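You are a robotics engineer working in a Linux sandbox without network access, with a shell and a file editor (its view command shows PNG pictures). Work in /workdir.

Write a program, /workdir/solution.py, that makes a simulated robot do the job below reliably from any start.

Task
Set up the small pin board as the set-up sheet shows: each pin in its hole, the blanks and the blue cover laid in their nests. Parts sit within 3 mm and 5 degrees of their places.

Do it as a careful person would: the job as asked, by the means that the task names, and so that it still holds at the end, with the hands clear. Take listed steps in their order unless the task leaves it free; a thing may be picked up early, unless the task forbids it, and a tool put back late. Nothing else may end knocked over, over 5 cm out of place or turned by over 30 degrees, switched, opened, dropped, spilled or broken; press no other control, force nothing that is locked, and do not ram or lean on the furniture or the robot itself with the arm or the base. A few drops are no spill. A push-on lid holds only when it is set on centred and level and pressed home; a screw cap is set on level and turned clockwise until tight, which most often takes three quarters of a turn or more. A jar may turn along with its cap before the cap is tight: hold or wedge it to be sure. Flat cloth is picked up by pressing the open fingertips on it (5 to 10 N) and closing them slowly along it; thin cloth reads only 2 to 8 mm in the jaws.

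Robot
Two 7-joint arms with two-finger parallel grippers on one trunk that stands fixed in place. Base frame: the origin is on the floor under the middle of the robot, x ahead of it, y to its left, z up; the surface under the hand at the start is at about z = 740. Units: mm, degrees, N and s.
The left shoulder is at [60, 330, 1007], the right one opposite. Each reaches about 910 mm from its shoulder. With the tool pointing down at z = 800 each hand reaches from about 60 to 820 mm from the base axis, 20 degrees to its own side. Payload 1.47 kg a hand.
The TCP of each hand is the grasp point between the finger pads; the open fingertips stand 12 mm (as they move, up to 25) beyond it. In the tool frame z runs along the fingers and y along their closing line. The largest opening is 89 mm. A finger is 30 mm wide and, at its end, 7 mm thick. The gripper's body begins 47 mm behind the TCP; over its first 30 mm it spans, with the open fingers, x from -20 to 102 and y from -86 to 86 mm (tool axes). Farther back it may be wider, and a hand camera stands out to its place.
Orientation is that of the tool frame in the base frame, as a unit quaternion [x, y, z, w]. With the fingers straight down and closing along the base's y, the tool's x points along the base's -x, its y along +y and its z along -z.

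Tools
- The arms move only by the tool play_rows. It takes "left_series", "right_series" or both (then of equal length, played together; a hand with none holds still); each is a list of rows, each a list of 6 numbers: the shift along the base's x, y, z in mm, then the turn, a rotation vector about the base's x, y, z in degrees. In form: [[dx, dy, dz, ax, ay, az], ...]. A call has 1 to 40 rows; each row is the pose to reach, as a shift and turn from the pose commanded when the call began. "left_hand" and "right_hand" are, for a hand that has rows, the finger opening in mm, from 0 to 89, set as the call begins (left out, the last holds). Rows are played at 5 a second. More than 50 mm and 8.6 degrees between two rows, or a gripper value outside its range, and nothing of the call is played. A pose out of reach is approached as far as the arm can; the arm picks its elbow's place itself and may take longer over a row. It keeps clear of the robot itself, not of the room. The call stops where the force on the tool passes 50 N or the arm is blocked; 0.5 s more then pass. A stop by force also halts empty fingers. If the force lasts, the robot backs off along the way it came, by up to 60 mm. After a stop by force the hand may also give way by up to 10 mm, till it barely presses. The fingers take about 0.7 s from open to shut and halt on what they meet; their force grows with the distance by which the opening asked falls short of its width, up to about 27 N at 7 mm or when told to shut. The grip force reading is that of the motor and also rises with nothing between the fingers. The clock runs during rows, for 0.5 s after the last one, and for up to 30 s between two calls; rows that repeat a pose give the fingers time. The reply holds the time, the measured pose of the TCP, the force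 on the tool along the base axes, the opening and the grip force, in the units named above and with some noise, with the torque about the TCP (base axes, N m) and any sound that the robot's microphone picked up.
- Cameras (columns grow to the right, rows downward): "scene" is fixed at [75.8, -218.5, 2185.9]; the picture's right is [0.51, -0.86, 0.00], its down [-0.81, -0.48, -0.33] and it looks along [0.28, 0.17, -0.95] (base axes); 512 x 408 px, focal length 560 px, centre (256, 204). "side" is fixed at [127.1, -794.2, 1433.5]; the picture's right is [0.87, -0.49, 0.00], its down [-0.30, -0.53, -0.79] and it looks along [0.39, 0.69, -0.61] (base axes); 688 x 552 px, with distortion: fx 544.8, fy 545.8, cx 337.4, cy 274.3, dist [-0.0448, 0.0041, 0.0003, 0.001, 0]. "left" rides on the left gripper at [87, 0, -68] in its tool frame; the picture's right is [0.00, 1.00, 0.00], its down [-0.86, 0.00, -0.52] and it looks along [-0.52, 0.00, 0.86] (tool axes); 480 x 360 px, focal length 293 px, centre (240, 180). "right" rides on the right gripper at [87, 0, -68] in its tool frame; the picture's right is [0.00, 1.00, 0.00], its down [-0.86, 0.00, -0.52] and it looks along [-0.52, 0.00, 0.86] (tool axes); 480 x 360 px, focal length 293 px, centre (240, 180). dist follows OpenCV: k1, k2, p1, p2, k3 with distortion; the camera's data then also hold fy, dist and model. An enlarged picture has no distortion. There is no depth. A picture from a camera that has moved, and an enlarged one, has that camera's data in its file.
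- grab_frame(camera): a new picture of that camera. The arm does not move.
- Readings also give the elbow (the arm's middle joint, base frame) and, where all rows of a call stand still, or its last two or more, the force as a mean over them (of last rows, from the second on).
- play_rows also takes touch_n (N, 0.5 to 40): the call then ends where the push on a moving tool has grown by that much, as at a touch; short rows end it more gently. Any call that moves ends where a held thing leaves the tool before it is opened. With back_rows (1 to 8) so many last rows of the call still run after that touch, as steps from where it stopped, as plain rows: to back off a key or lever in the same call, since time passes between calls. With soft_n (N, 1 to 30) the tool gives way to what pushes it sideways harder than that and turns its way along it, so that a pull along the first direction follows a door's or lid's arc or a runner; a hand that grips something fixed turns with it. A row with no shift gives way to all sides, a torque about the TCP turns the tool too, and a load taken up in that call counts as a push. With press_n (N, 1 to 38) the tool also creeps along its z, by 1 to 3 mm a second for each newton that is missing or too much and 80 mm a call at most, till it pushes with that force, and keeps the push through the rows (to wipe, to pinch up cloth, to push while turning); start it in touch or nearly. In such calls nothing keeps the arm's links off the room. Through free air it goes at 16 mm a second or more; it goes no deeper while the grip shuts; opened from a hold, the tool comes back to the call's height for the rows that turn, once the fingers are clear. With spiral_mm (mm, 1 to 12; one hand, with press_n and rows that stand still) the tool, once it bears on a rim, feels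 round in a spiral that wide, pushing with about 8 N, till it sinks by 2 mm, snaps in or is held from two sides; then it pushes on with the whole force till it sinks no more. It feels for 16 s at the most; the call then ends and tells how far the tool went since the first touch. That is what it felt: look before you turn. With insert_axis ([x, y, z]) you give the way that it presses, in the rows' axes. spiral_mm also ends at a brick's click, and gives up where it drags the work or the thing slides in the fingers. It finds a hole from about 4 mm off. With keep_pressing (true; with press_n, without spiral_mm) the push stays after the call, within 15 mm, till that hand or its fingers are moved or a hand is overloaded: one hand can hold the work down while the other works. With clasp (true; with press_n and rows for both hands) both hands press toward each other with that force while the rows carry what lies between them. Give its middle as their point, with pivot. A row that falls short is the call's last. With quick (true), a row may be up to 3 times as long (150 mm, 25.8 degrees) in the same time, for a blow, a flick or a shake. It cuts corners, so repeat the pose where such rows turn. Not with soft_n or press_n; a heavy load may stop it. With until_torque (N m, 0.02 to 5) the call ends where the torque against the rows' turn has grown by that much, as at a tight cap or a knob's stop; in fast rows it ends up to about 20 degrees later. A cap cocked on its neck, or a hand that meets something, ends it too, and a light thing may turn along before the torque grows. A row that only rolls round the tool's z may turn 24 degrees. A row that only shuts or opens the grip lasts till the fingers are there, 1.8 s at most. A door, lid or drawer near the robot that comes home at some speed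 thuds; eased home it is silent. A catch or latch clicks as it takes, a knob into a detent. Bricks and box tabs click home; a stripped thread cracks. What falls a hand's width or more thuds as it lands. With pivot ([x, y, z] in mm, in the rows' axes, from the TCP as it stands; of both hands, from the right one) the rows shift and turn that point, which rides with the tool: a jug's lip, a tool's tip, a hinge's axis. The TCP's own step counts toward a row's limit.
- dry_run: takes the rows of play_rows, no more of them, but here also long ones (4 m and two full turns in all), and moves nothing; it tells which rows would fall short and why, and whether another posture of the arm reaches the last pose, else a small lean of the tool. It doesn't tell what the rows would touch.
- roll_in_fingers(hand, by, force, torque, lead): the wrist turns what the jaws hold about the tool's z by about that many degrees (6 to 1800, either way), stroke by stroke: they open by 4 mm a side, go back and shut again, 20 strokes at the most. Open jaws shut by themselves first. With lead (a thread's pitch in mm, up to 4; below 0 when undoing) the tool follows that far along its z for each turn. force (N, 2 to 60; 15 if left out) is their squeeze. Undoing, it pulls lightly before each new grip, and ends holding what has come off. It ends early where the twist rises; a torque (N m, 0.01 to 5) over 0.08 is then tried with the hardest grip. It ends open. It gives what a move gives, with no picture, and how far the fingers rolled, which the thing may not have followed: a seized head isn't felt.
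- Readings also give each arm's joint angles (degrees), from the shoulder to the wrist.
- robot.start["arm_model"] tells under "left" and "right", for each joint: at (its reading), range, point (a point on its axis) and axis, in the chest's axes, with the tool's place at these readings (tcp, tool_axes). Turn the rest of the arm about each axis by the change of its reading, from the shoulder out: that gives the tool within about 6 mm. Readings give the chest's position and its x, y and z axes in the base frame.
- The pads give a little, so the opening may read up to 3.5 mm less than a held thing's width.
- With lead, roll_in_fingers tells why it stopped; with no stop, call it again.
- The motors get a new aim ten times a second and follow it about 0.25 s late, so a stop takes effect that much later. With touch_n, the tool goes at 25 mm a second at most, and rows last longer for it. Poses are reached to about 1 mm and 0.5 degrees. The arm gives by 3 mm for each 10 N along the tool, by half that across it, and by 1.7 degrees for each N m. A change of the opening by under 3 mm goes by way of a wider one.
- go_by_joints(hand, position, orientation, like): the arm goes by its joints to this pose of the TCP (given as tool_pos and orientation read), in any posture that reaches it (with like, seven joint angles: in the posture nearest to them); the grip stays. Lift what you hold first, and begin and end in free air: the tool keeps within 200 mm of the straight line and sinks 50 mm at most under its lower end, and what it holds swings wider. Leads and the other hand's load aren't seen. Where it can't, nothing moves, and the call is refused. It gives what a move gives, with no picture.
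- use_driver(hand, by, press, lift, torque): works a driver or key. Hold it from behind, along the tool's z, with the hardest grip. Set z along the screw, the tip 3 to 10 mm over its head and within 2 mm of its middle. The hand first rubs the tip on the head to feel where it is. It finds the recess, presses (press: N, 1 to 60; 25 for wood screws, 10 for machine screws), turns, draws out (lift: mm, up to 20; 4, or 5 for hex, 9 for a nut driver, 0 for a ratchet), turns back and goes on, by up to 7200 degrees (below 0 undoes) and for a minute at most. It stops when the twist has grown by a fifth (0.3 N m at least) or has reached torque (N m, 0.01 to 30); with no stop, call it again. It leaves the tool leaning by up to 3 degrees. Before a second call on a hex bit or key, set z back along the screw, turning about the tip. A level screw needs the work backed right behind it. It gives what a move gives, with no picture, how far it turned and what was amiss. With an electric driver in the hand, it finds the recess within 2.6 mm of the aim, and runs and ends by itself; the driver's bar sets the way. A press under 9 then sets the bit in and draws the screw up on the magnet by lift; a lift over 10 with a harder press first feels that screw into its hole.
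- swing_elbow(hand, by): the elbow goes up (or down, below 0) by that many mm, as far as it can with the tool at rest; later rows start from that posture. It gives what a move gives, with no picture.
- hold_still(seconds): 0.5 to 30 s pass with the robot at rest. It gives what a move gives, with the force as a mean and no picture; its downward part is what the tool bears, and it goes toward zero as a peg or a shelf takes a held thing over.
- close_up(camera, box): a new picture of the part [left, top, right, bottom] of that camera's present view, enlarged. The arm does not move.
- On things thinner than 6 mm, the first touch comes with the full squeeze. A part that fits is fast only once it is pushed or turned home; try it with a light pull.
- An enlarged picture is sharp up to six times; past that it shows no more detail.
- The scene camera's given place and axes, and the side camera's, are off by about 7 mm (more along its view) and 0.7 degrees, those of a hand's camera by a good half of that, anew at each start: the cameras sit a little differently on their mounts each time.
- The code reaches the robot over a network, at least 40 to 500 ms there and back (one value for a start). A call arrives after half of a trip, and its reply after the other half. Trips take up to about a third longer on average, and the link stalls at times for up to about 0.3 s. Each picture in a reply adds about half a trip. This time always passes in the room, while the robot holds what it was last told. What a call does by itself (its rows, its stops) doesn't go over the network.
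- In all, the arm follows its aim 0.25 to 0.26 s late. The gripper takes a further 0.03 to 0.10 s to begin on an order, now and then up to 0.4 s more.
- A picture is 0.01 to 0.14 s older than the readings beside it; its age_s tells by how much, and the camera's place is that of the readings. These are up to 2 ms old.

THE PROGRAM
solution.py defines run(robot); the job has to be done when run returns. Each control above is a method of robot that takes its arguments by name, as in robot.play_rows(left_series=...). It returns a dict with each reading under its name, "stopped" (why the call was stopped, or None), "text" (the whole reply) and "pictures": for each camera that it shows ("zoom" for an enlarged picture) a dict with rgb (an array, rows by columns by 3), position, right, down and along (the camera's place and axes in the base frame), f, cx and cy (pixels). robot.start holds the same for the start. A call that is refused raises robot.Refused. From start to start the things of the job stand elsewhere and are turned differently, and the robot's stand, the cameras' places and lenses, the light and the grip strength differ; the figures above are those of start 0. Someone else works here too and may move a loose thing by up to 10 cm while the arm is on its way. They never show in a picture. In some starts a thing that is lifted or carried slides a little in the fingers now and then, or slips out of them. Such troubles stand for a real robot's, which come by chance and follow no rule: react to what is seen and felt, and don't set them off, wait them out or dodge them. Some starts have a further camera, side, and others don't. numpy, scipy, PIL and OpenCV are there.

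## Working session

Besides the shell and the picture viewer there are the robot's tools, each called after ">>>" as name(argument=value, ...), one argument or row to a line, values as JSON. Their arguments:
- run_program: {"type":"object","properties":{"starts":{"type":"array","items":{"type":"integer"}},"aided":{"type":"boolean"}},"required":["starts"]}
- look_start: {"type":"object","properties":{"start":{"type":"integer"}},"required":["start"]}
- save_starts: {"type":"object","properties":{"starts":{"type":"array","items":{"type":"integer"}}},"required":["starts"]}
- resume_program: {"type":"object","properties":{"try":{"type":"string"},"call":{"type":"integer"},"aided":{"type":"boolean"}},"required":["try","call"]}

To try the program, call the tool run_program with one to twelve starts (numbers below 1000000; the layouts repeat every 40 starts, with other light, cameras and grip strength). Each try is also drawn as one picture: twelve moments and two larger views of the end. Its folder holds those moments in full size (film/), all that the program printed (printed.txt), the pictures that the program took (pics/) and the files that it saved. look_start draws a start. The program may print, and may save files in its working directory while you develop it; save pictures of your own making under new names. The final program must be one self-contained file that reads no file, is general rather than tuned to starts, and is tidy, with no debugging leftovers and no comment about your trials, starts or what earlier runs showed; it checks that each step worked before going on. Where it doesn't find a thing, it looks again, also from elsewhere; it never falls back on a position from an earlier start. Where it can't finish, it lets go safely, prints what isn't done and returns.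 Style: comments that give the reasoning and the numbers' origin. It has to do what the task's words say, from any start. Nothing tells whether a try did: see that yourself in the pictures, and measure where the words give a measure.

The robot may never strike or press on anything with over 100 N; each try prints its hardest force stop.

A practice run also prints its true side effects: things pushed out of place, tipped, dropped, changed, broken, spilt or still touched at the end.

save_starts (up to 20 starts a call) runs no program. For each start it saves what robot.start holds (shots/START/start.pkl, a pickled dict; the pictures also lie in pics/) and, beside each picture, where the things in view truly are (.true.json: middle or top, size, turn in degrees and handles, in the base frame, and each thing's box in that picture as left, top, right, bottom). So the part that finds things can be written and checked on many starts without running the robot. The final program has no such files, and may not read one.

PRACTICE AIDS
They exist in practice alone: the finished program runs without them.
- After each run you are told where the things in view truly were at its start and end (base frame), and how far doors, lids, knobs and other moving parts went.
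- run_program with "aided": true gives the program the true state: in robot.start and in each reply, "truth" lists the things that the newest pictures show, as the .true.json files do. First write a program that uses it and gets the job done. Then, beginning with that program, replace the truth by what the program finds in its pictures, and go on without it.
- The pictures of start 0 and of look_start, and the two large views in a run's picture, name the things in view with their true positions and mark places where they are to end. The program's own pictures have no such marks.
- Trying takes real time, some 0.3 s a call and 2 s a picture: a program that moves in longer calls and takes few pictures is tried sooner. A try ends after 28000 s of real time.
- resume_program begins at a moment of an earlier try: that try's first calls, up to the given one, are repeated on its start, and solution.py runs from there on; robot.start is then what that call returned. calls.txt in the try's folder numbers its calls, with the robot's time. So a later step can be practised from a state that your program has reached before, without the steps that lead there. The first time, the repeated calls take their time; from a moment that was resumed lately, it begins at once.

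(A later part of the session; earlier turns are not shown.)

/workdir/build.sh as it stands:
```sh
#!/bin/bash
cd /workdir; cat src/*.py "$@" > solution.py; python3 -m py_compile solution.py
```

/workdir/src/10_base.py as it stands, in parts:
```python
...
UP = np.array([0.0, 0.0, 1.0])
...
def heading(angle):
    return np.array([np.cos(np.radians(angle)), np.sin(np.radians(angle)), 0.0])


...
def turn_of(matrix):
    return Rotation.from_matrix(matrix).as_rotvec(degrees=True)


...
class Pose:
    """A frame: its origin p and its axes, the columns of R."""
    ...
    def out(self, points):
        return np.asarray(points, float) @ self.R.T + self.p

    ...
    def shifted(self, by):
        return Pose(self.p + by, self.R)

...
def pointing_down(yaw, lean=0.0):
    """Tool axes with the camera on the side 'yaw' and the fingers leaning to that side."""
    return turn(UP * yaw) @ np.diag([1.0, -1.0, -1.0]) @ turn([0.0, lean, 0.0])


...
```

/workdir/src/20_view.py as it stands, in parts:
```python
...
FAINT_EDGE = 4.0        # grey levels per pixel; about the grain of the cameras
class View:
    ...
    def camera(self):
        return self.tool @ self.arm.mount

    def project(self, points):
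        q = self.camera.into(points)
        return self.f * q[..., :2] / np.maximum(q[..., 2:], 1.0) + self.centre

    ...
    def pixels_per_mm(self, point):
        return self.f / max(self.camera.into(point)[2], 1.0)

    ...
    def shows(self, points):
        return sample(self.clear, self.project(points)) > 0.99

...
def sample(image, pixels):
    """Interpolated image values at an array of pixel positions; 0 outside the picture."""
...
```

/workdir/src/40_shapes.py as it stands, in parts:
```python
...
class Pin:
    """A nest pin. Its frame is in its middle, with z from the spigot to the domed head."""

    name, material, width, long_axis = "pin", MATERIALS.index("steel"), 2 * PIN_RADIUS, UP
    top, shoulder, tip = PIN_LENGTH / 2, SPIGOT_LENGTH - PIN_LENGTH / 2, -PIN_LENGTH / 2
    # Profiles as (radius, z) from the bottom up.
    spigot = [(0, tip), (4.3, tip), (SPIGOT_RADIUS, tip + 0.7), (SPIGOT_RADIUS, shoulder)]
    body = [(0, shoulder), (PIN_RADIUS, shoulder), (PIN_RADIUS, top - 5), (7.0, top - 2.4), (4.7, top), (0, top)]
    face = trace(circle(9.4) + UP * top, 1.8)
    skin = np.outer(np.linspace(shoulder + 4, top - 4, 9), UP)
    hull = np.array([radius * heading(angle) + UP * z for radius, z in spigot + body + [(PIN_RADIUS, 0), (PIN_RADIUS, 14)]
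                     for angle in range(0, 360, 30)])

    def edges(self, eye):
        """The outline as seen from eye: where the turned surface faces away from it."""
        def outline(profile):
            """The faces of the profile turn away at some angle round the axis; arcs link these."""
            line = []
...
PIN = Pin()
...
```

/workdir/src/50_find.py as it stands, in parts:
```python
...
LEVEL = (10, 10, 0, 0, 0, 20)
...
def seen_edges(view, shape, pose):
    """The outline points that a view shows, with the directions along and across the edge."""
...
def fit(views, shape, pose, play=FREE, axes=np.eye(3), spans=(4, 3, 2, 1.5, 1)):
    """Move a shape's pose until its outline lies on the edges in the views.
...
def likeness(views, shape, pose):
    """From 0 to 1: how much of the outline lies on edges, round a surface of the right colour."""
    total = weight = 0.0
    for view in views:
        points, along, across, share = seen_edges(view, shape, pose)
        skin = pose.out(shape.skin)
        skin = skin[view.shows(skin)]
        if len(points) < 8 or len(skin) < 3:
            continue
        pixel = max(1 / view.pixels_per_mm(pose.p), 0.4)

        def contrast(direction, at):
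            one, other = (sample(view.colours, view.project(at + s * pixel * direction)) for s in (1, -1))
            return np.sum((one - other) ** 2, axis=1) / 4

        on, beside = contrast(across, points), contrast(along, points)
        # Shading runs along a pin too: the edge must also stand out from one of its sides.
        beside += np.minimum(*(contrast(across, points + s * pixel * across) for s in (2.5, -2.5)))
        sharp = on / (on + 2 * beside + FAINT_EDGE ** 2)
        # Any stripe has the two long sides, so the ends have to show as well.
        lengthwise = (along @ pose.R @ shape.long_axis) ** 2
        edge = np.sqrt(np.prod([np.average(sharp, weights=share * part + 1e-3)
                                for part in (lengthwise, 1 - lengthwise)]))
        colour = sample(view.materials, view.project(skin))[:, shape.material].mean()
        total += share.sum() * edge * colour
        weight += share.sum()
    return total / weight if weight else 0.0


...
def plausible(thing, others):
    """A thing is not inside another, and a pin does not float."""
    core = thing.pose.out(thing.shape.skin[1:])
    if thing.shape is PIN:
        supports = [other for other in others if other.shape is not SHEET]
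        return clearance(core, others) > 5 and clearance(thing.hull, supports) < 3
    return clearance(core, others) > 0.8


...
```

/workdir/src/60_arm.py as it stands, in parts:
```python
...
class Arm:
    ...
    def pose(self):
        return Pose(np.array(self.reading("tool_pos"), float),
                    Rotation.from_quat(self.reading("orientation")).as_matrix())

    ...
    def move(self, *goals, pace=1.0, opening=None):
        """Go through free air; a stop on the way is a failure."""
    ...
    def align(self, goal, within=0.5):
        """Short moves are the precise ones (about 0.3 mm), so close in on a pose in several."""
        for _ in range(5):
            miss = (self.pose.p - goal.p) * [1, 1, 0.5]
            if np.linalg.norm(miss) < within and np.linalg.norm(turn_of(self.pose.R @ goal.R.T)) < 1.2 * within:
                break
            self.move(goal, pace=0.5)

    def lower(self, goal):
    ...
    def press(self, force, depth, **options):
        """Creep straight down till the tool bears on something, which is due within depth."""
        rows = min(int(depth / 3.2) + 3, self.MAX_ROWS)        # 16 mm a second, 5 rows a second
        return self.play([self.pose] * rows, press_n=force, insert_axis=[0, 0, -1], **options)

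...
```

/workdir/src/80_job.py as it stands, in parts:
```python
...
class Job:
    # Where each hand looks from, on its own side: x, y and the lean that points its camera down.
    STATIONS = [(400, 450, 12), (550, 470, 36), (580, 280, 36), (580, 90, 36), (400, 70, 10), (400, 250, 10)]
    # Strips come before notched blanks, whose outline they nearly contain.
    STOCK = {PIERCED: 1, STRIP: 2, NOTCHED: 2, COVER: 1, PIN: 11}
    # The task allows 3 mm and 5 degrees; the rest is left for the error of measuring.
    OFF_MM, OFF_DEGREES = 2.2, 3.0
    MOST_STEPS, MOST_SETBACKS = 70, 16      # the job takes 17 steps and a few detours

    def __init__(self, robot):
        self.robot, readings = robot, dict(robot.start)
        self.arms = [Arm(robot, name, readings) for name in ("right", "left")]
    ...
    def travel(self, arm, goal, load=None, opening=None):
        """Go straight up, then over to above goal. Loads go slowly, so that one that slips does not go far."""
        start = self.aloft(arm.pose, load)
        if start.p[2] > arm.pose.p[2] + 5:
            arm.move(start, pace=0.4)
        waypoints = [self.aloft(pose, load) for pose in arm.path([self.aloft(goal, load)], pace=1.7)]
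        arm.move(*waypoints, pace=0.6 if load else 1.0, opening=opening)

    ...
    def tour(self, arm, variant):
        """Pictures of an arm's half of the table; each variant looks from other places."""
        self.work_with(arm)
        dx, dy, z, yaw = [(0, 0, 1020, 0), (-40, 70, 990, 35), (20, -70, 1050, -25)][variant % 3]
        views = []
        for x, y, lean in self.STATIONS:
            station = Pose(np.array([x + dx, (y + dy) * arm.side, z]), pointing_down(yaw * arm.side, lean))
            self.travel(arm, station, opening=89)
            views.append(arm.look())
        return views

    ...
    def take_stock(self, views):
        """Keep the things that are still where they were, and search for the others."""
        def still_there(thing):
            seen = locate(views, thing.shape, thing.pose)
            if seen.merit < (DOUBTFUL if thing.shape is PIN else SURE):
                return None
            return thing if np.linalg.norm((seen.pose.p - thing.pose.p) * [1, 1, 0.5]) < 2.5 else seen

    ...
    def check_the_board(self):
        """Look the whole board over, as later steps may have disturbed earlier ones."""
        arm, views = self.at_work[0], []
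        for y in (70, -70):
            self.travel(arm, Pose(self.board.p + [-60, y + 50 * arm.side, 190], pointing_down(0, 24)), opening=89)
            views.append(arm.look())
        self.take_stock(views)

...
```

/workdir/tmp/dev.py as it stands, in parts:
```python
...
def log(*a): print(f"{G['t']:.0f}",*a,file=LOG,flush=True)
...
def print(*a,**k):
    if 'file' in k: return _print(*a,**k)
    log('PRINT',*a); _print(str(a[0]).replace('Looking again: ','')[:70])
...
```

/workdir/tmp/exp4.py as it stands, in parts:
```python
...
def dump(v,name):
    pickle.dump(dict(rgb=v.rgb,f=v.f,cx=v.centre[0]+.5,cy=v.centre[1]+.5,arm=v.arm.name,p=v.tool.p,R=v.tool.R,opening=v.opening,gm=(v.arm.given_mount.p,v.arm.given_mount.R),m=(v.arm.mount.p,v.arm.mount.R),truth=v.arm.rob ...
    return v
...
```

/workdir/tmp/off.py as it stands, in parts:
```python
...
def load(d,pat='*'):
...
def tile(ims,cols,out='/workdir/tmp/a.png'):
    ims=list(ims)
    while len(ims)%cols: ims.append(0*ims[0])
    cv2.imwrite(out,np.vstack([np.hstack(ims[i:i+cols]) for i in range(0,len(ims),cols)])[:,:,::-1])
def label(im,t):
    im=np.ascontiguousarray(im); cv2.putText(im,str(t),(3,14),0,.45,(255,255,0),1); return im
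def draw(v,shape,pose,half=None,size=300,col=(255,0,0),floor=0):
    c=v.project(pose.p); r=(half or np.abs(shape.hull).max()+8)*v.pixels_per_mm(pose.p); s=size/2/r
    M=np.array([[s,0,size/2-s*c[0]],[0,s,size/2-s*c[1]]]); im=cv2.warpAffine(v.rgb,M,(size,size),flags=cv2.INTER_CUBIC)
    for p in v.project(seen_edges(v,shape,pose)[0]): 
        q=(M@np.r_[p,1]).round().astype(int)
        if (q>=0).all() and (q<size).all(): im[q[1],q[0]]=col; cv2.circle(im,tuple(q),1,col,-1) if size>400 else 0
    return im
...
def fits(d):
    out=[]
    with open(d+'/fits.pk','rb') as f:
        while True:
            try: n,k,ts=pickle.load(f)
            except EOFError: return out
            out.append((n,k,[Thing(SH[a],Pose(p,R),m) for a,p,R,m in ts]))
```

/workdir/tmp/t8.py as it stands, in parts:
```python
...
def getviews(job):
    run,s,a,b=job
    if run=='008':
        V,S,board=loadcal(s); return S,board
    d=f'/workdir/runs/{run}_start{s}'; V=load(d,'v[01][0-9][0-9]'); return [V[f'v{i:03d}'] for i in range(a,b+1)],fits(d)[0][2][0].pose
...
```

```bash
cd /workdir && cat > tmp/t9.py <<'E'
import os; os.environ['OMP_NUM_THREADS']='1'
src=open('/workdir/tmp/t8.py').read().split("if __name__")[0]; exec(src)
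R=pickle.load(open('/workdir/tmp/sight.pk','rb'))
def feats(views,shape,pose):
    F=[];W=[]
    for view in views:
        points, along, across, share = seen_edges(view, shape, pose)
        skin = pose.out(shape.skin); skin = skin[view.shows(skin)]
        if len(points) < 8 or len(skin) < 3: continue
        pixel = max(1 / view.pixels_per_mm(pose.p), 0.4)
        def contrast(direction, at):
            one, other = (sample(view.colours, view.project(at + s * pixel * direction)) for s in (1, -1))
            return np.sum((one - other) ** 2, axis=1) / 4
        on, beside = contrast(across, points), contrast(along, points)
        beside += np.minimum(*(contrast(across, points + s * pixel * across) for s in (2.5, -2.5)))
        lengthwise = (along @ pose.R @ shape.long_axis) ** 2
        e=[np.sqrt(np.prod([np.average(on/(on+2*beside+fe**2), weights=share * part + 1e-3) for part in (lengthwise, 1 - lengthwise)])) for fe in (4,2.5,1.5)]
        col=sample(view.materials, view.project(skin))[:, shape.material]
        fine=pose.out(np.outer(np.linspace(PIN.shoulder+4,PIN.top-12,25),UP)); fine=fine[view.shows(fine)]
        c=contrast(pose.R@shape.long_axis,fine) if len(fine) else np.zeros(1)
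        F.append([*e,col.mean(),np.percentile(col,75),*[np.mean(k*k/(c+k*k)) for k in (5,10)]]); W.append(share.sum())
    return np.average(F,axis=0,weights=W) if W else np.zeros(7), len(W)
def job(j):
    views,_=getviews(j); return [(*r[:3],r[3],Pose(r[3],r[4]).tilt,r[6],*feats(views,PIN,Pose(r[3],r[4]))) for r in R if r[0]==j]
def close(s):
    d=f'/workdir/runs/009_start{s}'; V=load(d,'v[01][0-9][0-9]'); F=fits(d); out=[]; rng=np.random.default_rng(0)
    for i,(n,k,ts) in enumerate(F[:-1]):
        if k=='expect' and ts[0].shape is PIN and n<190:
            v=V[f'v{n+1:03d}']; t=ts[0]; nxt=F[i+1]; T=np.array([x['centre'] for x in v.truth if 'pin' in x['name']]+[[0,0,0]])
            if nxt[1] in('held','inspect'): p=nxt[2][0].pose; kind=nxt[1]
            else: p=fit([v],PIN,t.pose,LEVEL); kind='inspect'
            out.append((s,n+1,kind,p.p,p.tilt,np.linalg.norm(T-p.p,axis=1).min(),*feats([v],PIN,p)))
            if kind=='inspect':
                for a in (90,270):
                    q=p.shifted(heading(v.tool.yaw+a)*rng.uniform(26,34))
                    q=max((fit([v],PIN,q.shifted(sh),LEVEL) for sh in [0,*(5*heading(b) for b in range(0,360,90))]),key=lambda q:likeness([v],PIN,q))
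                    out.append((s,n+1,'null',q.p,q.tilt,np.linalg.norm(T-q.p,axis=1).min(),*feats([v],PIN,q)))
    return out
if __name__=='__main__':
    with Pool(2) as p:
        A=sum(p.map(job,list(dict.fromkeys(r[0] for r in R)),1),[]); B=sum(p.map(close,(0,2,4,26),1),[])
    pickle.dump((A,B),open('/workdir/tmp/feat.pk','wb'))
E
time python3 tmp/t9.py; cat > tmp/t10.py <<'E'
import pickle,numpy as np
np.set_printoptions(suppress=True,precision=2,linewidth=200)
A,B=pickle.load(open('/workdir/tmp/feat.pk','rb'))
for name,f in dict(old=lambda F:F[0]*F[3],f25=lambda F:F[1]*F[3],f15=lambda F:F[2]*F[3],f25p5=lambda F:F[1]*F[3]*F[5],f25p10=lambda F:F[1]*F[3]*F[6],f25c75p5=lambda F:F[1]*F[4]*F[5],f15c75p5=lambda F:F[2]*F[4]*F[5],f4c75p5=lambda F:F[0]*F[4]*F[5]).items():
    print(name)
    for lab,D,g in (('like ',A,lambda r:f(r[6])),('merit',A,lambda r:np.sqrt(r[2]*f(r[6]))),('close',B,lambda r:f(r[6]))):
        t=np.sort([g(r) for r in D if r[5]<3]); n=np.sort([g(r) for r in D if r[5]>20])[::-1]
        print('  ',lab,len(t),t[:6],round(np.median(t),2),len(n),n[:8])
E
python3 tmp/t10.py
```

```text
old
   like  198 [0.44 0.46 0.48 0.51 0.52 0.53] 0.68 402 [0.72 0.68 0.61 0.58 0.58 0.58 0.57 0.57]
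   merit 198 [0.47 0.5  0.5  0.51 0.51 0.51] 0.68 402 [0.62 0.61 0.6  0.6  0.6  0.59 0.59 0.58]
   close 147 [0.36 0.39 0.51 0.52 0.52 0.53] 0.7 222 [0.46 0.44 0.41 0.4  0.4  0.39 0.32 0.32]
f25
   like  198 [0.5  0.51 0.53 0.57 0.57 0.58] 0.71 402 [0.76 0.72 0.64 0.62 0.62 0.61 0.61 0.61]
   merit 198 [0.5  0.51 0.51 0.52 0.52 0.52] 0.69 402 [0.64 0.63 0.62 0.62 0.62 0.61 0.6  0.6 ]
   close 147 [0.39 0.47 0.57 0.57 0.57 0.58] 0.75 222 [0.52 0.46 0.46 0.44 0.43 0.42 0.36 0.36]
f15
   like  198 [0.53 0.54 0.55 0.59 0.6  0.6 ] 0.72 402 [0.79 0.75 0.67 0.64 0.64 0.64 0.63 0.63]
   merit 198 [0.51 0.51 0.52 0.52 0.52 0.53] 0.7 402 [0.66 0.64 0.64 0.63 0.63 0.62 0.62 0.61]
   close 147 [0.41 0.53 0.59 0.59 0.6  0.62] 0.78 222 [0.55 0.5  0.48 0.48 0.47 0.46 0.41 0.4 ]
f25p5
   like  198 [0.39 0.4  0.41 0.41 0.42 0.43] 0.56 402 [0.76 0.71 0.48 0.45 0.45 0.44 0.43 0.43]
   merit 198 [0.42 0.45 0.45 0.47 0.47 0.47] 0.62 402 [0.58 0.56 0.52 0.51 0.5  0.5  0.49 0.49]
   close 147 [0.37 0.44 0.53 0.53 0.54 0.54] 0.71 222 [0.51 0.42 0.37 0.36 0.36 0.35 0.34 0.31]
f25p10
   like  198 [0.46 0.47 0.49 0.49 0.49 0.5 ] 0.64 402 [0.76 0.72 0.5  0.49 0.48 0.47 0.47 0.47]
   merit 198 [0.48 0.49 0.5  0.5  0.5  0.5 ] 0.66 402 [0.58 0.56 0.56 0.55 0.53 0.52 0.52 0.51]
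   close 147 [0.38 0.46 0.56 0.56 0.56 0.57] 0.74 222 [0.51 0.43 0.39 0.38 0.38 0.37 0.35 0.32]
f25c75p5
   like  198 [0.39 0.4  0.42 0.43 0.44 0.44] 0.57 402 [0.76 0.71 0.48 0.46 0.45 0.45 0.44 0.43]
   merit 198 [0.42 0.45 0.45 0.47 0.47 0.47] 0.63 402 [0.58 0.56 0.52 0.51 0.5  0.5  0.49 0.49]
   close 147 [0.44 0.53 0.54 0.56 0.56 0.57] 0.73 222 [0.51 0.42 0.37 0.36 0.36 0.35 0.34 0.31]
f15c75p5
   like  198 [0.4  0.41 0.43 0.44 0.44 0.45] 0.59 402 [0.78 0.75 0.5  0.47 0.47 0.47 0.46 0.46]
   merit 198 [0.43 0.46 0.46 0.47 0.47 0.47] 0.63 402 [0.59 0.58 0.53 0.52 0.51 0.5  0.5  0.5 ]
   close 147 [0.5  0.56 0.56 0.57 0.58 0.59] 0.76 222 [0.54 0.46 0.41 0.4  0.39 0.38 0.38 0.35]
f4c75p5
   like  198 [0.38 0.38 0.4  0.41 0.43 0.43] 0.54 402 [0.72 0.68 0.46 0.44 0.43 0.43 0.41 0.41]
   merit 198 [0.42 0.44 0.45 0.46 0.46 0.46] 0.62 402 [0.57 0.55 0.51 0.49 0.49 0.48 0.48 0.48]
   close 147 [0.36 0.48 0.48 0.49 0.5  0.5 ] 0.68 222 [0.46 0.37 0.35 0.34 0.34 0.32 0.3  0.27]
real	0m20.014s
user	0m35.406s
sys	0m1.263s
```

```bash
cd /workdir && cat > tmp/t11.py <<'E'
src=open('/workdir/tmp/t8.py').read().split("if __name__")[0]; exec(src)
R=pickle.load(open('/workdir/tmp/sight.pk','rb')); A,B=pickle.load(open('/workdir/tmp/feat.pk','rb'))
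f=lambda F:F[1]*F[4]*F[6]
gv=lru_cache(None)(getviews)
rows=[(np.sqrt(a[2]*f(a[6])),a,r) for a,r in zip(A,R)]
neg=sorted([x for x in rows if x[1][5]>20],key=lambda x:-x[0])[:21]; pos=sorted([x for x in rows if x[1][5]<3],key=lambda x:x[0])[:7]
ims=[]
for m,a,r in neg+pos:
    pose=Pose(r[3],r[4]); vs=[v for v in gv(r[0])[0] if v.shows(pose.p[None])[0]] or gv(r[0])[0]
    v=min(vs,key=lambda v:np.linalg.norm(v.camera.p-pose.p))
    im=label(draw(v,PIN,pose,size=190,half=50),f'{m:.2f} k{a[1]} sc{a[2]:.2f} n{a[7]}'); cv2.putText(im,f'{pose.p.round().astype(int)} t{pose.tilt:.0f}',(2,184),0,.42,(255,255,0),1); ims.append(im)
tile(ims,7)
E
python3 tmp/t11.py
```

```text
(no output)
```

View /workdir/tmp/a.png

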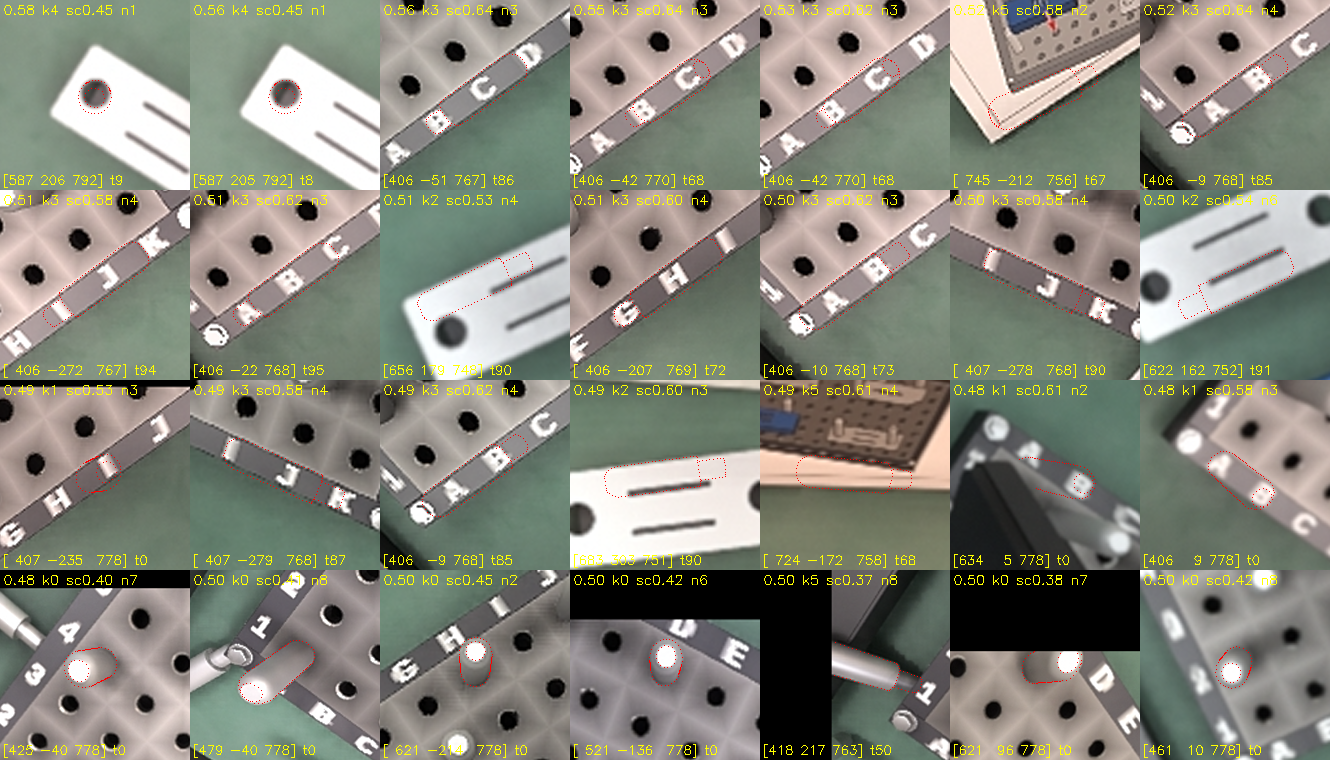

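```bash
cd /workdir && cat > tmp/ed.py <<'E'
def sub(f,a,b):
    p='/workdir/src/'+[x for x in __import__('os').listdir('/workdir/src') if x.startswith(f)][0]; s=open(p).read()
    assert s.count(a)==1,(f,s.count(a),a); open(p,'w').write(s.replace(a,b))
E
python3 - <<'E'
exec(open('/workdir/tmp/ed.py').read())
sub('40','skin = np.outer(np.linspace(shoulder + 4, top - 4, 9), UP)','skin = np.outer(np.linspace(shoulder + 7, top - 8, 21), UP)')
sub('50','thing.shape.skin[1:]','thing.shape.skin')
sub('50','round a surface of the right colour."""','round a plain surface of the right colour."""')
sub('50','sharp = on / (on + 2 * beside + FAINT_EDGE ** 2)','sharp = on / (on + 2 * beside + (FAINT_EDGE / 2) ** 2)')
sub('50','''        colour = sample(view.materials, view.project(skin))[:, shape.material].mean()
        total += share.sum() * edge * colour
''','''        # Steel mirrors the green mat in places, so colour counts by its root only.
        colour = np.sqrt(sample(view.materials, view.project(skin))[:, shape.material].mean())
        plain = np.mean(1 / (1 + contrast(pose.R @ shape.long_axis, skin) / (2 * FAINT_EDGE) ** 2))
        total += share.sum() * edge * colour * plain
''')
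sub('60','''        rows = min(int(depth / 3.2) + 3, self.MAX_ROWS)        # 16 mm a second, 5 rows a second
''','''        # It creeps about 2 mm a second for each newton, and there are 5 rows a second.
        rows = min(int((depth + 2) / (0.4 * force)) + 3, self.MAX_ROWS)
''')
sub('60','''        for _ in range(5):
            miss = (self.pose.p - goal.p) * [1, 1, 0.5]
            if np.linalg.norm(miss) < within and np.linalg.norm(turn_of(self.pose.R @ goal.R.T)) < 1.2 * within:
                break
            self.move(goal, pace=0.5)
''','''        for _ in range(8):
            miss = self.pose.p - goal.p
            if max(np.linalg.norm(miss * [1, 1, 0.4]), np.linalg.norm(turn_of(self.pose.R @ goal.R.T))) < within:
                break
            # Part of a small miss is scatter that the next move draws anew; to undo it all would overshoot.
            self.move(goal.shifted(0.3 * np.clip(miss, -1, 1)), pace=0.5)
''')
sub('80','''    STATIONS = [(400, 450, 12), (550, 470, 36), (580, 280, 36), (580, 90, 36), (400, 70, 10), (400, 250, 10)]
''','''    # Nearly every spot of the table then shows in two pictures or more.
    STATIONS = [(550, y, 33) for y in (520, 370, 220, 70)] + [(360, y, 12) for y in (70, 220, 370, 520)]
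''')
sub('80','''        dx, dy, z, yaw = [(0, 0, 1020, 0), (-40, 70, 990, 35), (20, -70, 1050, -25)][variant % 3]
''','''        dx, dy, z, yaw = [(0, 0, 1025, 0), (-20, 50, 1050, 20), (20, -50, 1040, -20)][variant % 3]
''')
sub('80','''            station = Pose(np.array([x + dx, (y + dy) * arm.side, z]), pointing_down(yaw * arm.side, lean))
            self.travel(arm, station, opening=89)
''','''            station = Pose(np.array([x + dx, y * arm.side + dy, z]), pointing_down(yaw, lean))
            self.travel(arm, station, opening=0)        # shut, the fingers hide least
''')
sub('80','''        def still_there(thing):
            seen =''','''        def still_there(thing):
            if sum(view.shows(thing.hull).mean() for view in views) < 1.5:
                return thing        # too little seen of its place to tell
            seen =''')
sub('80','pointing_down(0, 24)), opening=89)','pointing_down(0, 24)), opening=0)')
E
cat >> tmp/dev.py <<'E'
Job.MOST_SETBACKS=5
E
sed -i 's/F.append(\[\*e,/F.append([likeness([view],shape,pose),*e[1:],/' tmp/t9.py; python3 tmp/t9.py; sed -i 's/^for name,f in dict(.*/for name,f in dict(new=lambda F:F[0]).items():/' tmp/t10.py; python3 tmp/t10.py
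```

```text
new
   like  198 [0.46 0.48 0.48 0.49 0.49 0.49] 0.59 402 [0.77 0.73 0.49 0.47 0.47 0.46 0.46 0.46]
   merit 198 [0.46 0.47 0.47 0.48 0.48 0.48] 0.64 402 [0.59 0.57 0.55 0.53 0.52 0.52 0.51 0.51]
   close 147 [0.49 0.55 0.56 0.57 0.58 0.58] 0.74 220 [0.53 0.43 0.41 0.4  0.4  0.39 0.34 0.33]
```

```bash
cd /workdir && ./build.sh tmp/dev.py && cat tmp/t3.py && (python3 tmp/t3.py > tmp/t3.out 2>&1 &)
```

```text
exec(open('/workdir/tmp/off.py').read())
cv2.setNumThreads(1)
def one(s):
    V,S,b=loadcal(s); T=S[-1].truth; t0=time.time(); o=[]
    known=[Thing(BOARD,b)]+find_sheets(S,b)
    for sh,n in ((BLOCK,1),(PIERCED,1),(STRIP,2),(NOTCHED,2),(COVER,1),(PIN,13)):
        t0=time.time()
        r=search(S,sh,n,known)
        known+=r
    o.append(f'{s} '+' '.join(f'{t.merit:.2f}' for t in known[3:10]))
    for t in r:
        d=np.array([np.linalg.norm(t.pose.p-x['centre']) for x in T[:11]])
        o.append(f'{t.merit:.2f}/{d.min():.1f}'+(f' {t.pose.p.round()} {t.pose.tilt:.0f}' if d.min()>3 or t.pose.tilt>3 else ''))
    pickle.dump([(t.shape.name,t.pose.p,t.pose.R) for t in known[:21]],open(f'/workdir/tmp/scene{s}.pkl','wb'))
    return ' | '.join(o)
from multiprocessing import Pool
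for o in Pool(2).map(one,DS): print(o)
```

>>> run_program(
  starts=[1,3,4,5,6],
  aided=true,
)

```text
start 1: the program ran to its end; ended at 802 s after 525 calls; force stops 0; side effects: none; picture: runs/010_start1/film.png
truly, at the start (base frame, mm): nest pin middle [368.0, 496.0, 771.0], turned 56.0 degrees; nest pin middle [218.0, 300.0, 771.0], turned 29.0 degrees; nest pin middle [536.0, 393.0, 771.0], turned 73.0 degrees; nest pin middle [254.0, 64.0, 771.0], turned -153.0 degrees; nest pin middle [235.0, 144.0, 771.0], turned 53.0 degrees; nest pin middle [537.0, 333.0, 771.0], turned 91.0 degrees; nest pin middle [434.0, 178.0, 771.0], turned 171.0 degrees; nest pin middle [336.0, 171.0, 767.0], turned 10.0 degrees; nest pin middle [611.0, 335.0, 771.0], turned -1.0 degrees; nest pin middle [509.0, 201.0, 771.0], turned 44.0 degrees; nest pin middle [285.0, 118.0, 771.0], turned -112.0 degrees; strip blank middle [332.0, -411.0, 761.0], turned -72.0 degrees; strip blank middle [484.0, -363.0, 761.0], turned -72.0 degrees; notched blank middle [408.0, -387.0, 761.0], turned -72.0 degrees; notched blank middle [560.0, -338.0, 761.0], turned -72.0 degrees; pierced blank middle [574.0, 228.0, 761.0], turned -86.0 degrees
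truly, at the end (base frame, mm): nest pin middle [489.0, 110.0, 778.0], turned 56.0 degrees; nest pin middle [393.0, 14.0, 778.0], turned 27.0 degrees; nest pin middle [521.0, 78.0, 778.0], turned 73.0 degrees; nest pin middle [489.0, -82.0, 778.0], turned -155.0 degrees; nest pin middle [521.0, -178.0, 778.0], turned 53.0 degrees; nest pin middle [361.0, 110.0, 778.0], turned 76.0 degrees; nest pin middle [361.0, -82.0, 778.0], turned 171.0 degrees; nest pin middle [361.0, -178.0, 778.0], turned -12.0 degrees; nest pin middle [521.0, 14.0, 778.0], turned -2.0 degrees; nest pin middle [393.0, 78.0, 778.0], turned 14.0 degrees; nest pin middle [521.0, -114.0, 778.0], turned -116.0 degrees; strip blank middle [489.0, 42.0, 763.0], turned 90.0 degrees; strip blank middle [488.0, 42.0, 761.0], turned 89.0 degrees; notched blank middle [489.0, -142.0, 763.0], turned -90.0 degrees; notched blank middle [486.0, -142.0, 761.0], turned -91.0 degrees; pierced blank middle [361.0, -131.0, 761.0], turned -90.0 degrees
The board is set up.

start 3: the program ran to its end; ended at 1252 s after 799 calls; force stops 1, the hardest at 52 N; side effects: none; picture: runs/010_start3/film.png
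truly, at the start (base frame, mm): nest pin middle [235.0, 87.0, 771.0], turned 101.0 degrees; nest pin middle [213.0, 38.0, 771.0], turned 2.0 degrees; nest pin middle [224.0, 189.0, 771.0], turned 134.0 degrees; nest pin middle [282.0, 456.0, 771.0], turned -117.0 degrees; nest pin middle [220.0, 305.0, 771.0], turned -54.0 degrees; nest pin middle [514.0, 231.0, 771.0], turned -48.0 degrees; nest pin middle [337.0, 494.0, 771.0], turned 14.0 degrees; nest pin middle [584.0, 110.0, 771.0], turned 155.0 degrees; nest pin middle [222.0, 448.0, 771.0], turned 97.0 degrees; nest pin middle [447.0, 220.0, 771.0], turned -111.0 degrees; nest pin middle [423.0, 265.0, 771.0], turned 12.0 degrees; strip blank middle [282.0, -348.0, 761.0], turned -84.0 degrees; strip blank middle [441.0, -330.0, 761.0], turned -84.0 degrees; notched blank middle [362.0, -339.0, 761.0], turned -84.0 degrees; notched blank middle [521.0, -322.0, 761.0], turned -84.0 degrees; pierced blank middle [564.0, 357.0, 761.0], turned -94.0 degrees
truly, at the end (base frame, mm): nest pin middle [521.0, -64.0, 778.0], turned 101.0 degrees; nest pin middle [489.0, -32.0, 778.0], turned 12.0 degrees; nest pin middle [521.0, -128.0, 778.0], turned 134.0 degrees; nest pin middle [521.0, 128.0, 778.0], turned -116.0 degrees; nest pin middle [361.0, -32.0, 778.0], turned -54.0 degrees; nest pin middle [361.0, 160.0, 778.0], turned -64.0 degrees; nest pin middle [489.0, 160.0, 778.0], turned 14.0 degrees; nest pin middle [393.0, 64.0, 778.0], turned 140.0 degrees; nest pin middle [521.0, 64.0, 778.0], turned 102.0 degrees; nest pin middle [361.0, -128.0, 778.0], turned -110.0 degrees; nest pin middle [393.0, 128.0, 778.0], turned -17.0 degrees; strip blank middle [488.0, 92.0, 763.0], turned -90.0 degrees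; strip blank middle [485.0, 90.0, 761.0], turned 90.0 degrees; notched blank middle [488.0, -92.0, 763.0], turned -90.0 degrees; notched blank middle [486.0, -92.0, 761.0], turned -91.0 degrees; pierced blank middle [362.0, -80.0, 761.0], turned -90.0 degrees
stopped in row 7 (left hand): the held thing left the tool; the comman
stopped in row 2 (right hand): the force on the tool passed its limit 
stopped in row 11 (right hand): the held thing left the tool; the comm
the fingers missed the strip blank
the strip blank is not where it was
the fingers missed the notched blank
The board is set up.

start 4: the program ran to its end; ended at 925 s after 504 calls; force stops 0; side effects: none; picture: runs/010_start4/film.png
truly, at the start (base frame, mm): nest pin middle [579.0, 266.0, 771.0], turned -88.0 degrees; nest pin middle [510.0, 356.0, 771.0], turned -155.0 degrees; nest pin middle [362.0, 348.0, 771.0], turned -139.0 degrees; nest pin middle [362.0, -195.0, 771.0], turned 24.0 degrees; nest pin middle [389.0, -15.0, 771.0], turned 56.0 degrees; nest pin middle [663.0, 192.0, 771.0], turned 170.0 degrees; nest pin middle [640.0, 263.0, 771.0], turned 58.0 degrees; nest pin middle [427.0, 315.0, 771.0], turned 85.0 degrees; nest pin middle [527.0, 125.0, 771.0], turned 99.0 degrees; nest pin middle [530.0, 312.0, 771.0], turned 138.0 degrees; nest pin middle [660.0, 13.0, 771.0], turned 3.0 degrees; strip blank middle [370.0, -399.0, 761.0], turned -108.0 degrees; strip blank middle [522.0, -448.0, 761.0], turned -108.0 degrees; notched blank middle [446.0, -423.0, 761.0], turned -108.0 degrees; notched blank middle [598.0, -473.0, 761.0], turned -108.0 degrees; pierced blank middle [593.0, 161.0, 761.0], turned -88.0 degrees
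truly, at the end (base frame, mm): nest pin middle [493.0, -22.0, 778.0], turned -119.0 degrees; nest pin middle [621.0, -22.0, 778.0], turned -156.0 degrees; nest pin middle [442.0, -138.0, 791.0], turned -139.0 degrees; nest pin middle [589.0, -182.0, 778.0], turned 24.0 degrees; nest pin middle [621.0, -214.0, 778.0], turned 56.0 degrees; nest pin middle [621.0, -86.0, 778.0], turned 175.0 degrees; nest pin middle [589.0, 10.0, 778.0], turned 58.0 degrees; nest pin middle [493.0, -86.0, 778.0], turned 84.0 degrees; nest pin middle [621.0, -278.0, 778.0], turned 100.0 degrees; nest pin middle [461.0, 10.0, 778.0], turned 123.0 degrees; nest pin middle [461.0, -182.0, 778.0], turned -12.0 degrees; strip blank middle [370.0, -399.0, 761.0], turned -108.0 degrees; strip blank middle [522.0, -448.0, 761.0], turned -108.0 degrees; notched blank middle [446.0, -423.0, 761.0], turned -108.0 degrees; notched blank middle [598.0, -473.0, 761.0], turned -108.0 degrees; pierced blank middle [593.0, 161.0, 761.0], turned -88.0 degrees
stopped in row 29 (left hand): the held thing left the tool; the comma
no way found to place the pin in J2
no way found to place the pin in J2
no way found to place the pin in J2
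no way found to place the pin in J2
no way found to place the pin in J2
Not done: pin in J2, strip blank, second strip blank, notched blank, s

start 5: the program ran to its end; ended at 872 s after 470 calls; force stops 0; side effects: none; picture: runs/010_start5/film.png
truly, at the start (base frame, mm): nest pin middle [283.0, 414.0, 771.0], turned -167.0 degrees; nest pin middle [475.0, 179.0, 771.0], turned -26.0 degrees; nest pin middle [292.0, -43.0, 771.0], turned -21.0 degrees; nest pin middle [280.0, 136.0, 771.0], turned 18.0 degrees; nest pin middle [447.0, 409.0, 771.0], turned 169.0 degrees; nest pin middle [639.0, 119.0, 771.0], turned -123.0 degrees; nest pin middle [324.0, 142.0, 771.0], turned -93.0 degrees; nest pin middle [338.0, -14.0, 771.0], turned -48.0 degrees; nest pin middle [636.0, 160.0, 771.0], turned 4.0 degrees; nest pin middle [549.0, 156.0, 771.0], turned -42.0 degrees; nest pin middle [652.0, 287.0, 771.0], turned -7.0 degrees; strip blank middle [337.0, -402.0, 761.0], turned -98.0 degrees; strip blank middle [496.0, -425.0, 761.0], turned -98.0 degrees; notched blank middle [417.0, -413.0, 761.0], turned -98.0 degrees; notched blank middle [575.0, -436.0, 761.0], turned -98.0 degrees; pierced blank middle [566.0, 251.0, 761.0], turned -89.0 degrees
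truly, at the end (base frame, mm): nest pin middle [571.0, 14.0, 778.0], turned -137.0 degrees; nest pin middle [411.0, -82.0, 778.0], turned -40.0 degrees; nest pin middle [539.0, -82.0, 778.0], turned -21.0 degrees; nest pin middle [571.0, -114.0, 778.0], turned 11.0 degrees; nest pin middle [571.0, 78.0, 778.0], turned 170.0 degrees; nest pin middle [443.0, 78.0, 778.0], turned -152.0 degrees; nest pin middle [571.0, -178.0, 778.0], turned -93.0 degrees; nest pin middle [461.0, -47.0, 768.0], turned 10.0 degrees; nest pin middle [411.0, 110.0, 778.0], turned -26.0 degrees; nest pin middle [443.0, 14.0, 778.0], turned -42.0 degrees; nest pin middle [539.0, 110.0, 778.0], turned -8.0 degrees; strip blank middle [337.0, -402.0, 761.0], turned -98.0 degrees; strip blank middle [496.0, -425.0, 761.0], turned -98.0 degrees; notched blank middle [417.0, -413.0, 761.0], turned -98.0 degrees; notched blank middle [575.0, -436.0, 761.0], turned -98.0 degrees; pierced blank middle [566.0, 251.0, 761.0], turned -89.0 degrees
stopped in row 11 (right hand): the held thing left the tool; the comm
no way found to place the pin in J2
no way found to place the pin in J2
no way found to place the pin in J2
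no way found to place the pin in J2
no way found to place the pin in J2
Not done: pin in J2, strip blank, second strip blank, notched blank, s

start 6: the program ran to its end; ended at 1222 s after 762 calls; force stops 0; side effects: none; picture: runs/010_start6/film.png
truly, at the start (base frame, mm): nest pin middle [320.0, 49.0, 771.0], turned 90.0 degrees; nest pin middle [328.0, 247.0, 771.0], turned -56.0 degrees; nest pin middle [468.0, 390.0, 771.0], turned 169.0 degrees; nest pin middle [569.0, 315.0, 771.0], turned 67.0 degrees; nest pin middle [348.0, 375.0, 771.0], turned -50.0 degrees; nest pin middle [511.0, 372.0, 771.0], turned -172.0 degrees; nest pin middle [358.0, -23.0, 771.0], turned -144.0 degrees; nest pin middle [358.0, 76.0, 771.0], turned 166.0 degrees; nest pin middle [516.0, 307.0, 771.0], turned -3.0 degrees; nest pin middle [429.0, 28.0, 778.0], turned -143.0 degrees; nest pin middle [690.0, 90.0, 771.0], turned 45.0 degrees; strip blank middle [407.0, -422.0, 761.0], turned -107.0 degrees; strip blank middle [560.0, -467.0, 761.0], turned -107.0 degrees; notched blank middle [483.0, -444.0, 761.0], turned -107.0 degrees; notched blank middle [637.0, -490.0, 761.0], turned -107.0 degrees; pierced blank middle [637.0, 189.0, 761.0], turned -93.0 degrees
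truly, at the end (base frame, mm): nest pin middle [621.0, -164.0, 778.0], turned 106.0 degrees; nest pin middle [461.0, -228.0, 778.0], turned -56.0 degrees; nest pin middle [621.0, 28.0, 778.0], turned 170.0 degrees; nest pin middle [621.0, -36.0, 778.0], turned 68.0 degrees; nest pin middle [493.0, 28.0, 778.0], turned -79.0 degrees; nest pin middle [589.0, 60.0, 778.0], turned -171.0 degrees; nest pin middle [589.0, -132.0, 778.0], turned -145.0 degrees; nest pin middle [621.0, -228.0, 778.0], turned 167.0 degrees; nest pin middle [461.0, 60.0, 778.0], turned -18.0 degrees; nest pin middle [461.0, -132.0, 778.0], turned -158.0 degrees; nest pin middle [493.0, -36.0, 778.0], turned 35.0 degrees; strip blank middle [589.0, -8.0, 761.0], turned -90.0 degrees; strip blank middle [588.0, -8.0, 763.0], turned -90.0 degrees; notched blank middle [583.0, -196.0, 761.0], turned -99.0 degrees; notched blank middle [580.0, -228.0, 763.0], turned -95.0 degrees; pierced blank middle [461.0, -180.0, 761.0], turned -90.0 degrees
stopped in row 1 (left hand): the held thing left the tool; the comman
stopped in row 7 (left hand): the held thing left the tool; the comman
the fingers missed the notched blank
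no way found to place the notched blank
no way found to place the notched blank
no way found to place the notched blank
Not done: notched blank, second notched blank
```

```bash
cd /workdir && cat tmp/t3.out | cut -c1-330; cat > tmp/L.sh <<'E'
#!/bin/bash
# L.sh run start from to [all]
if [ -n "$5" ]; then awk -v a=$3 -v b=$4 '$1>=a && $1<=b' /workdir/runs/$1_start$2/log.txt | sed -E 's/ J \[[^]]*\] el [0-9]+//; s/ +/ /g' | cut -c1-170
else awk -v a=$3 -v b=$4 '$1>=a && $1<=b' /workdir/runs/$1_start$2/log.txt | grep -v -e '   \. ' -e 'FAIL in' | sed -E 's/ +/ /g'| cut -c1-170; fi
E
chmod +x tmp/L.sh; for s in 3 4 5 6; do echo == $s; grep -B3 '   \. .*left the tool' runs/010_start$s/log.txt | sed -E 's/ J \[[^]]*\] el [0-9]+//; s/ +/ /g' | cut -c1-130; done
```

```text
0 0.62 0.85 0.92 0.90 0.95 0.93 0.71 | 0.75/0.9 | 0.74/0.6 | 0.73/0.7 | 0.73/1.0 | 0.72/0.7 | 0.72/0.6 | 0.70/0.9 | 0.68/0.6 | 0.70/0.7 [316. 397. 748.] 90 | 0.72/1.8 [394. 145. 768.] 84 | 0.51/0.5 | 0.47/91.3 [588. 288. 751.] 96 | 0.47/144.0 [ 736. -108.  759.] 66
4 0.72 0.87 0.96 0.96 0.93 0.83 0.70 | 0.73/0.6 | 0.71/0.5 | 0.71/0.8 | 0.71/0.6 | 0.70/0.6 | 0.70/0.9 | 0.68/0.7 | 0.67/0.7 | 0.66/0.7 | 0.66/0.6 | 0.64/0.6 | 0.43/63.2 [612. 162. 748.] 90 | 0.43/66.4 [575. 165. 748.] 90
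9 0.62 0.85 0.87 0.69 0.91 0.90 0.75 | 0.73/1.0 | 0.72/0.7 | 0.72/0.6 | 0.70/0.7 | 0.70/0.8 | 0.69/0.8 | 0.69/0.6 | 0.71/0.6 | 0.75/1.0 [432. 183. 748.] 90 | 0.60/1.2 [223. 265. 748.] 90 | 0.50/0.6 | 0.41/79.8 [531. 249. 754.] 93 | 0.41/100.4 [495. 261. 753.] 92
17 0.68 0.87 0.91 0.91 0.94 0.92 0.87 | 0.78/0.7 | 0.76/0.6 | 0.73/0.7 | 0.73/0.7 | 0.71/0.7 | 0.70/0.8 | 0.69/0.9 | 0.68/0.9 | 0.67/0.5 | 0.64/0.9 | 0.45/94.2 [613. 323. 748.] 90 | 0.44/81.9 [647. 349. 753.] 88 | 0.42/76.9 [648. 293. 753.] 93
23 0.70 0.87 0.97 0.96 0.94 0.93 0.85 | 0.76/0.6 | 0.75/0.7 | 0.74/0.6 | 0.73/0.6 | 0.72/0.6 | 0.71/0.9 | 0.70/0.6 | 0.66/0.6 | 0.64/0.8 | 0.63/0.6 | 0.66/1.0 [528. 323. 748.] 90 | 0.50/134.9 [683. 303. 751.] 90 | 0.45/106.7 [647. 324. 748.] 90
24 0.66 0.86 0.91 0.81 0.89 0.88 0.82 | 0.75/0.5 | 0.75/0.5 | 0.73/0.6 | 0.73/1.0 | 0.73/0.6 | 0.72/0.9 | 0.71/0.5 | 0.75/0.8 [557.  42. 748.] 90 | 0.64/0.8 [515.  23. 748.] 90 | 0.70/0.3 [436.  22. 767.] 79 | 0.48/0.7 | 0.46/119.5 [666. 142. 748.] 90 | 0.41/118.2 [630. 138. 748.] 90
26 0.67 0.87 0.80 0.75 0.75 0.58 0.65 | 0.76/0.7 | 0.75/0.6 | 0.74/0.8 | 0.74/0.6 | 0.73/0.6 | 0.73/1.2 | 0.70/0.6 | 0.70/1.2 | 0.70/0.6 | 0.60/0.6 | 0.61/0.5 [403.  24. 748.] 90 | 0.49/13.6 [406.  24. 761.] 90 | 0.48/82.8 [542. 104. 748.] 90
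36 0.72 0.88 0.78 0.71 0.91 0.71 0.77 | 0.77/0.5 | 0.77/0.7 | 0.76/0.7 | 0.75/0.5 | 0.72/0.8 | 0.72/1.0 | 0.70/0.8 | 0.70/0.6 | 0.65/0.6 | 0.71/0.8 [483. 245. 748.] 90 | 0.67/0.6 [417.  -1. 748.] 90 | 0.55/482.6 [ 821. -426.  763.] 125 | 0.49/481.2 [ 834. -420.  769.] 93
== 3
462 . l 2 {} [447.1 220.1 803.5] op 34.1 F [ 0.3 -0.5 -0.1] 
464 . l 3 {'left_hand': 0.0} [447.1 220.1 803.4] op 15.9 F [ 0.1 -0.1 -0.5] 
466 . l 7 {} [447.3 220.4 891.3] op 15.9 F [-0.1 0.8 0.1] 
468 . l 19 {} [422.8 119.6 891. ] op 0.0 F [-0.9 -0.6 0.1] stopped in row 7 (left hand): the held thing left the tool; the command
--
711 . r 3 {'touch_n': 6} [ 282.4 -347.9 776.4] op 66.5 F [-0.3 0.3 0.2] 
713 . r 3 {'right_hand': 0.0} [ 282.4 -347.9 776.6] op 47.5 F [ 1. -0.7 0. ] 
715 . r 6 {} [ 282.8 -348.6 845.5] op 47.5 F [-0.4 0.3 0.6] 
718 . r 25 {} [ 359.5 -181.7 846.3] op 0.2 F [ 0.6 0.9 -0.4] stopped in row 11 (right hand): the held thing left the tool; the com
== 4
522 . l 2 {} [360.5 351.9 803.2] op 34.4 F [0.2 0.7 0.3] 
523 . l 3 {'left_hand': 0.0} [359.9 351.6 803.3] op 15.5 F [ 0.1 0.8 -0.8] 
526 . l 7 {} [359.6 350.2 890.9] op 15.5 F [-0.9 0.3 -0.6] 
532 . l 31 {} [ 452.2 -223.1 889. ] op 0.0 F [ 0.2 0.8 -0.2] stopped in row 29 (left hand): the held thing left the tool; the comm
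== 5
264 . r 3 {'touch_n': 6} [338.5 -13.2 803.9] op 34.1 F [0.1 0.1 0.4] 
265 . r 3 {'right_hand': 0.0} [338.4 -13.4 803.9] op 15.9 F [0.3 0.1 0.4] 
267 . r 7 {} [339.1 -13.6 890.1] op 15.9 F [ 0. 0.2 -0.5] 
270 . r 13 {} [524.6 -93.8 891.8] op 0.0 F [ 1.1 -1.4 -0.6] stopped in row 11 (right hand): the held thing left the tool; the comm
== 6
432 . l 2 {} [689.9 89.8 803.5] op 33.4 F [-0.4 0.1 -0.7] 
433 . l 3 {'left_hand': 0.0} [689.9 89.7 803.4] op 16.0 F [-0.2 -0.5 0. ] 
435 . l 7 {} [690.6 90.7 894. ] op 0.0 F [-0.5 0.3 0.4] 
436 . l 13 {} [690.4 90.7 893.6] op 0.0 F [ 0.1 -0.6 0.7] stopped in row 1 (left hand): the held thing left the tool; the commande
--
862 . l 3 {'touch_n': 6} [547.7 215.2 786.6] op 65.6 F [-0.4 0.5 0.4] 
864 . l 3 {'touch_n': 6} [549. 216.2 765.8] op 65.6 F [ 0. 0.1 -0.5] 
865 . l 3 {'left_hand': 0.0} [548.8 216.3 765.7] op 47.7 F [ 0.2 -0.6 0.8] 
868 . l 7 {} [548.9 216.9 852.3] op 0.0 F [-0.8 -1.1 0.3] stopped in row 7 (left hand): the held thing left the tool; the commande
```

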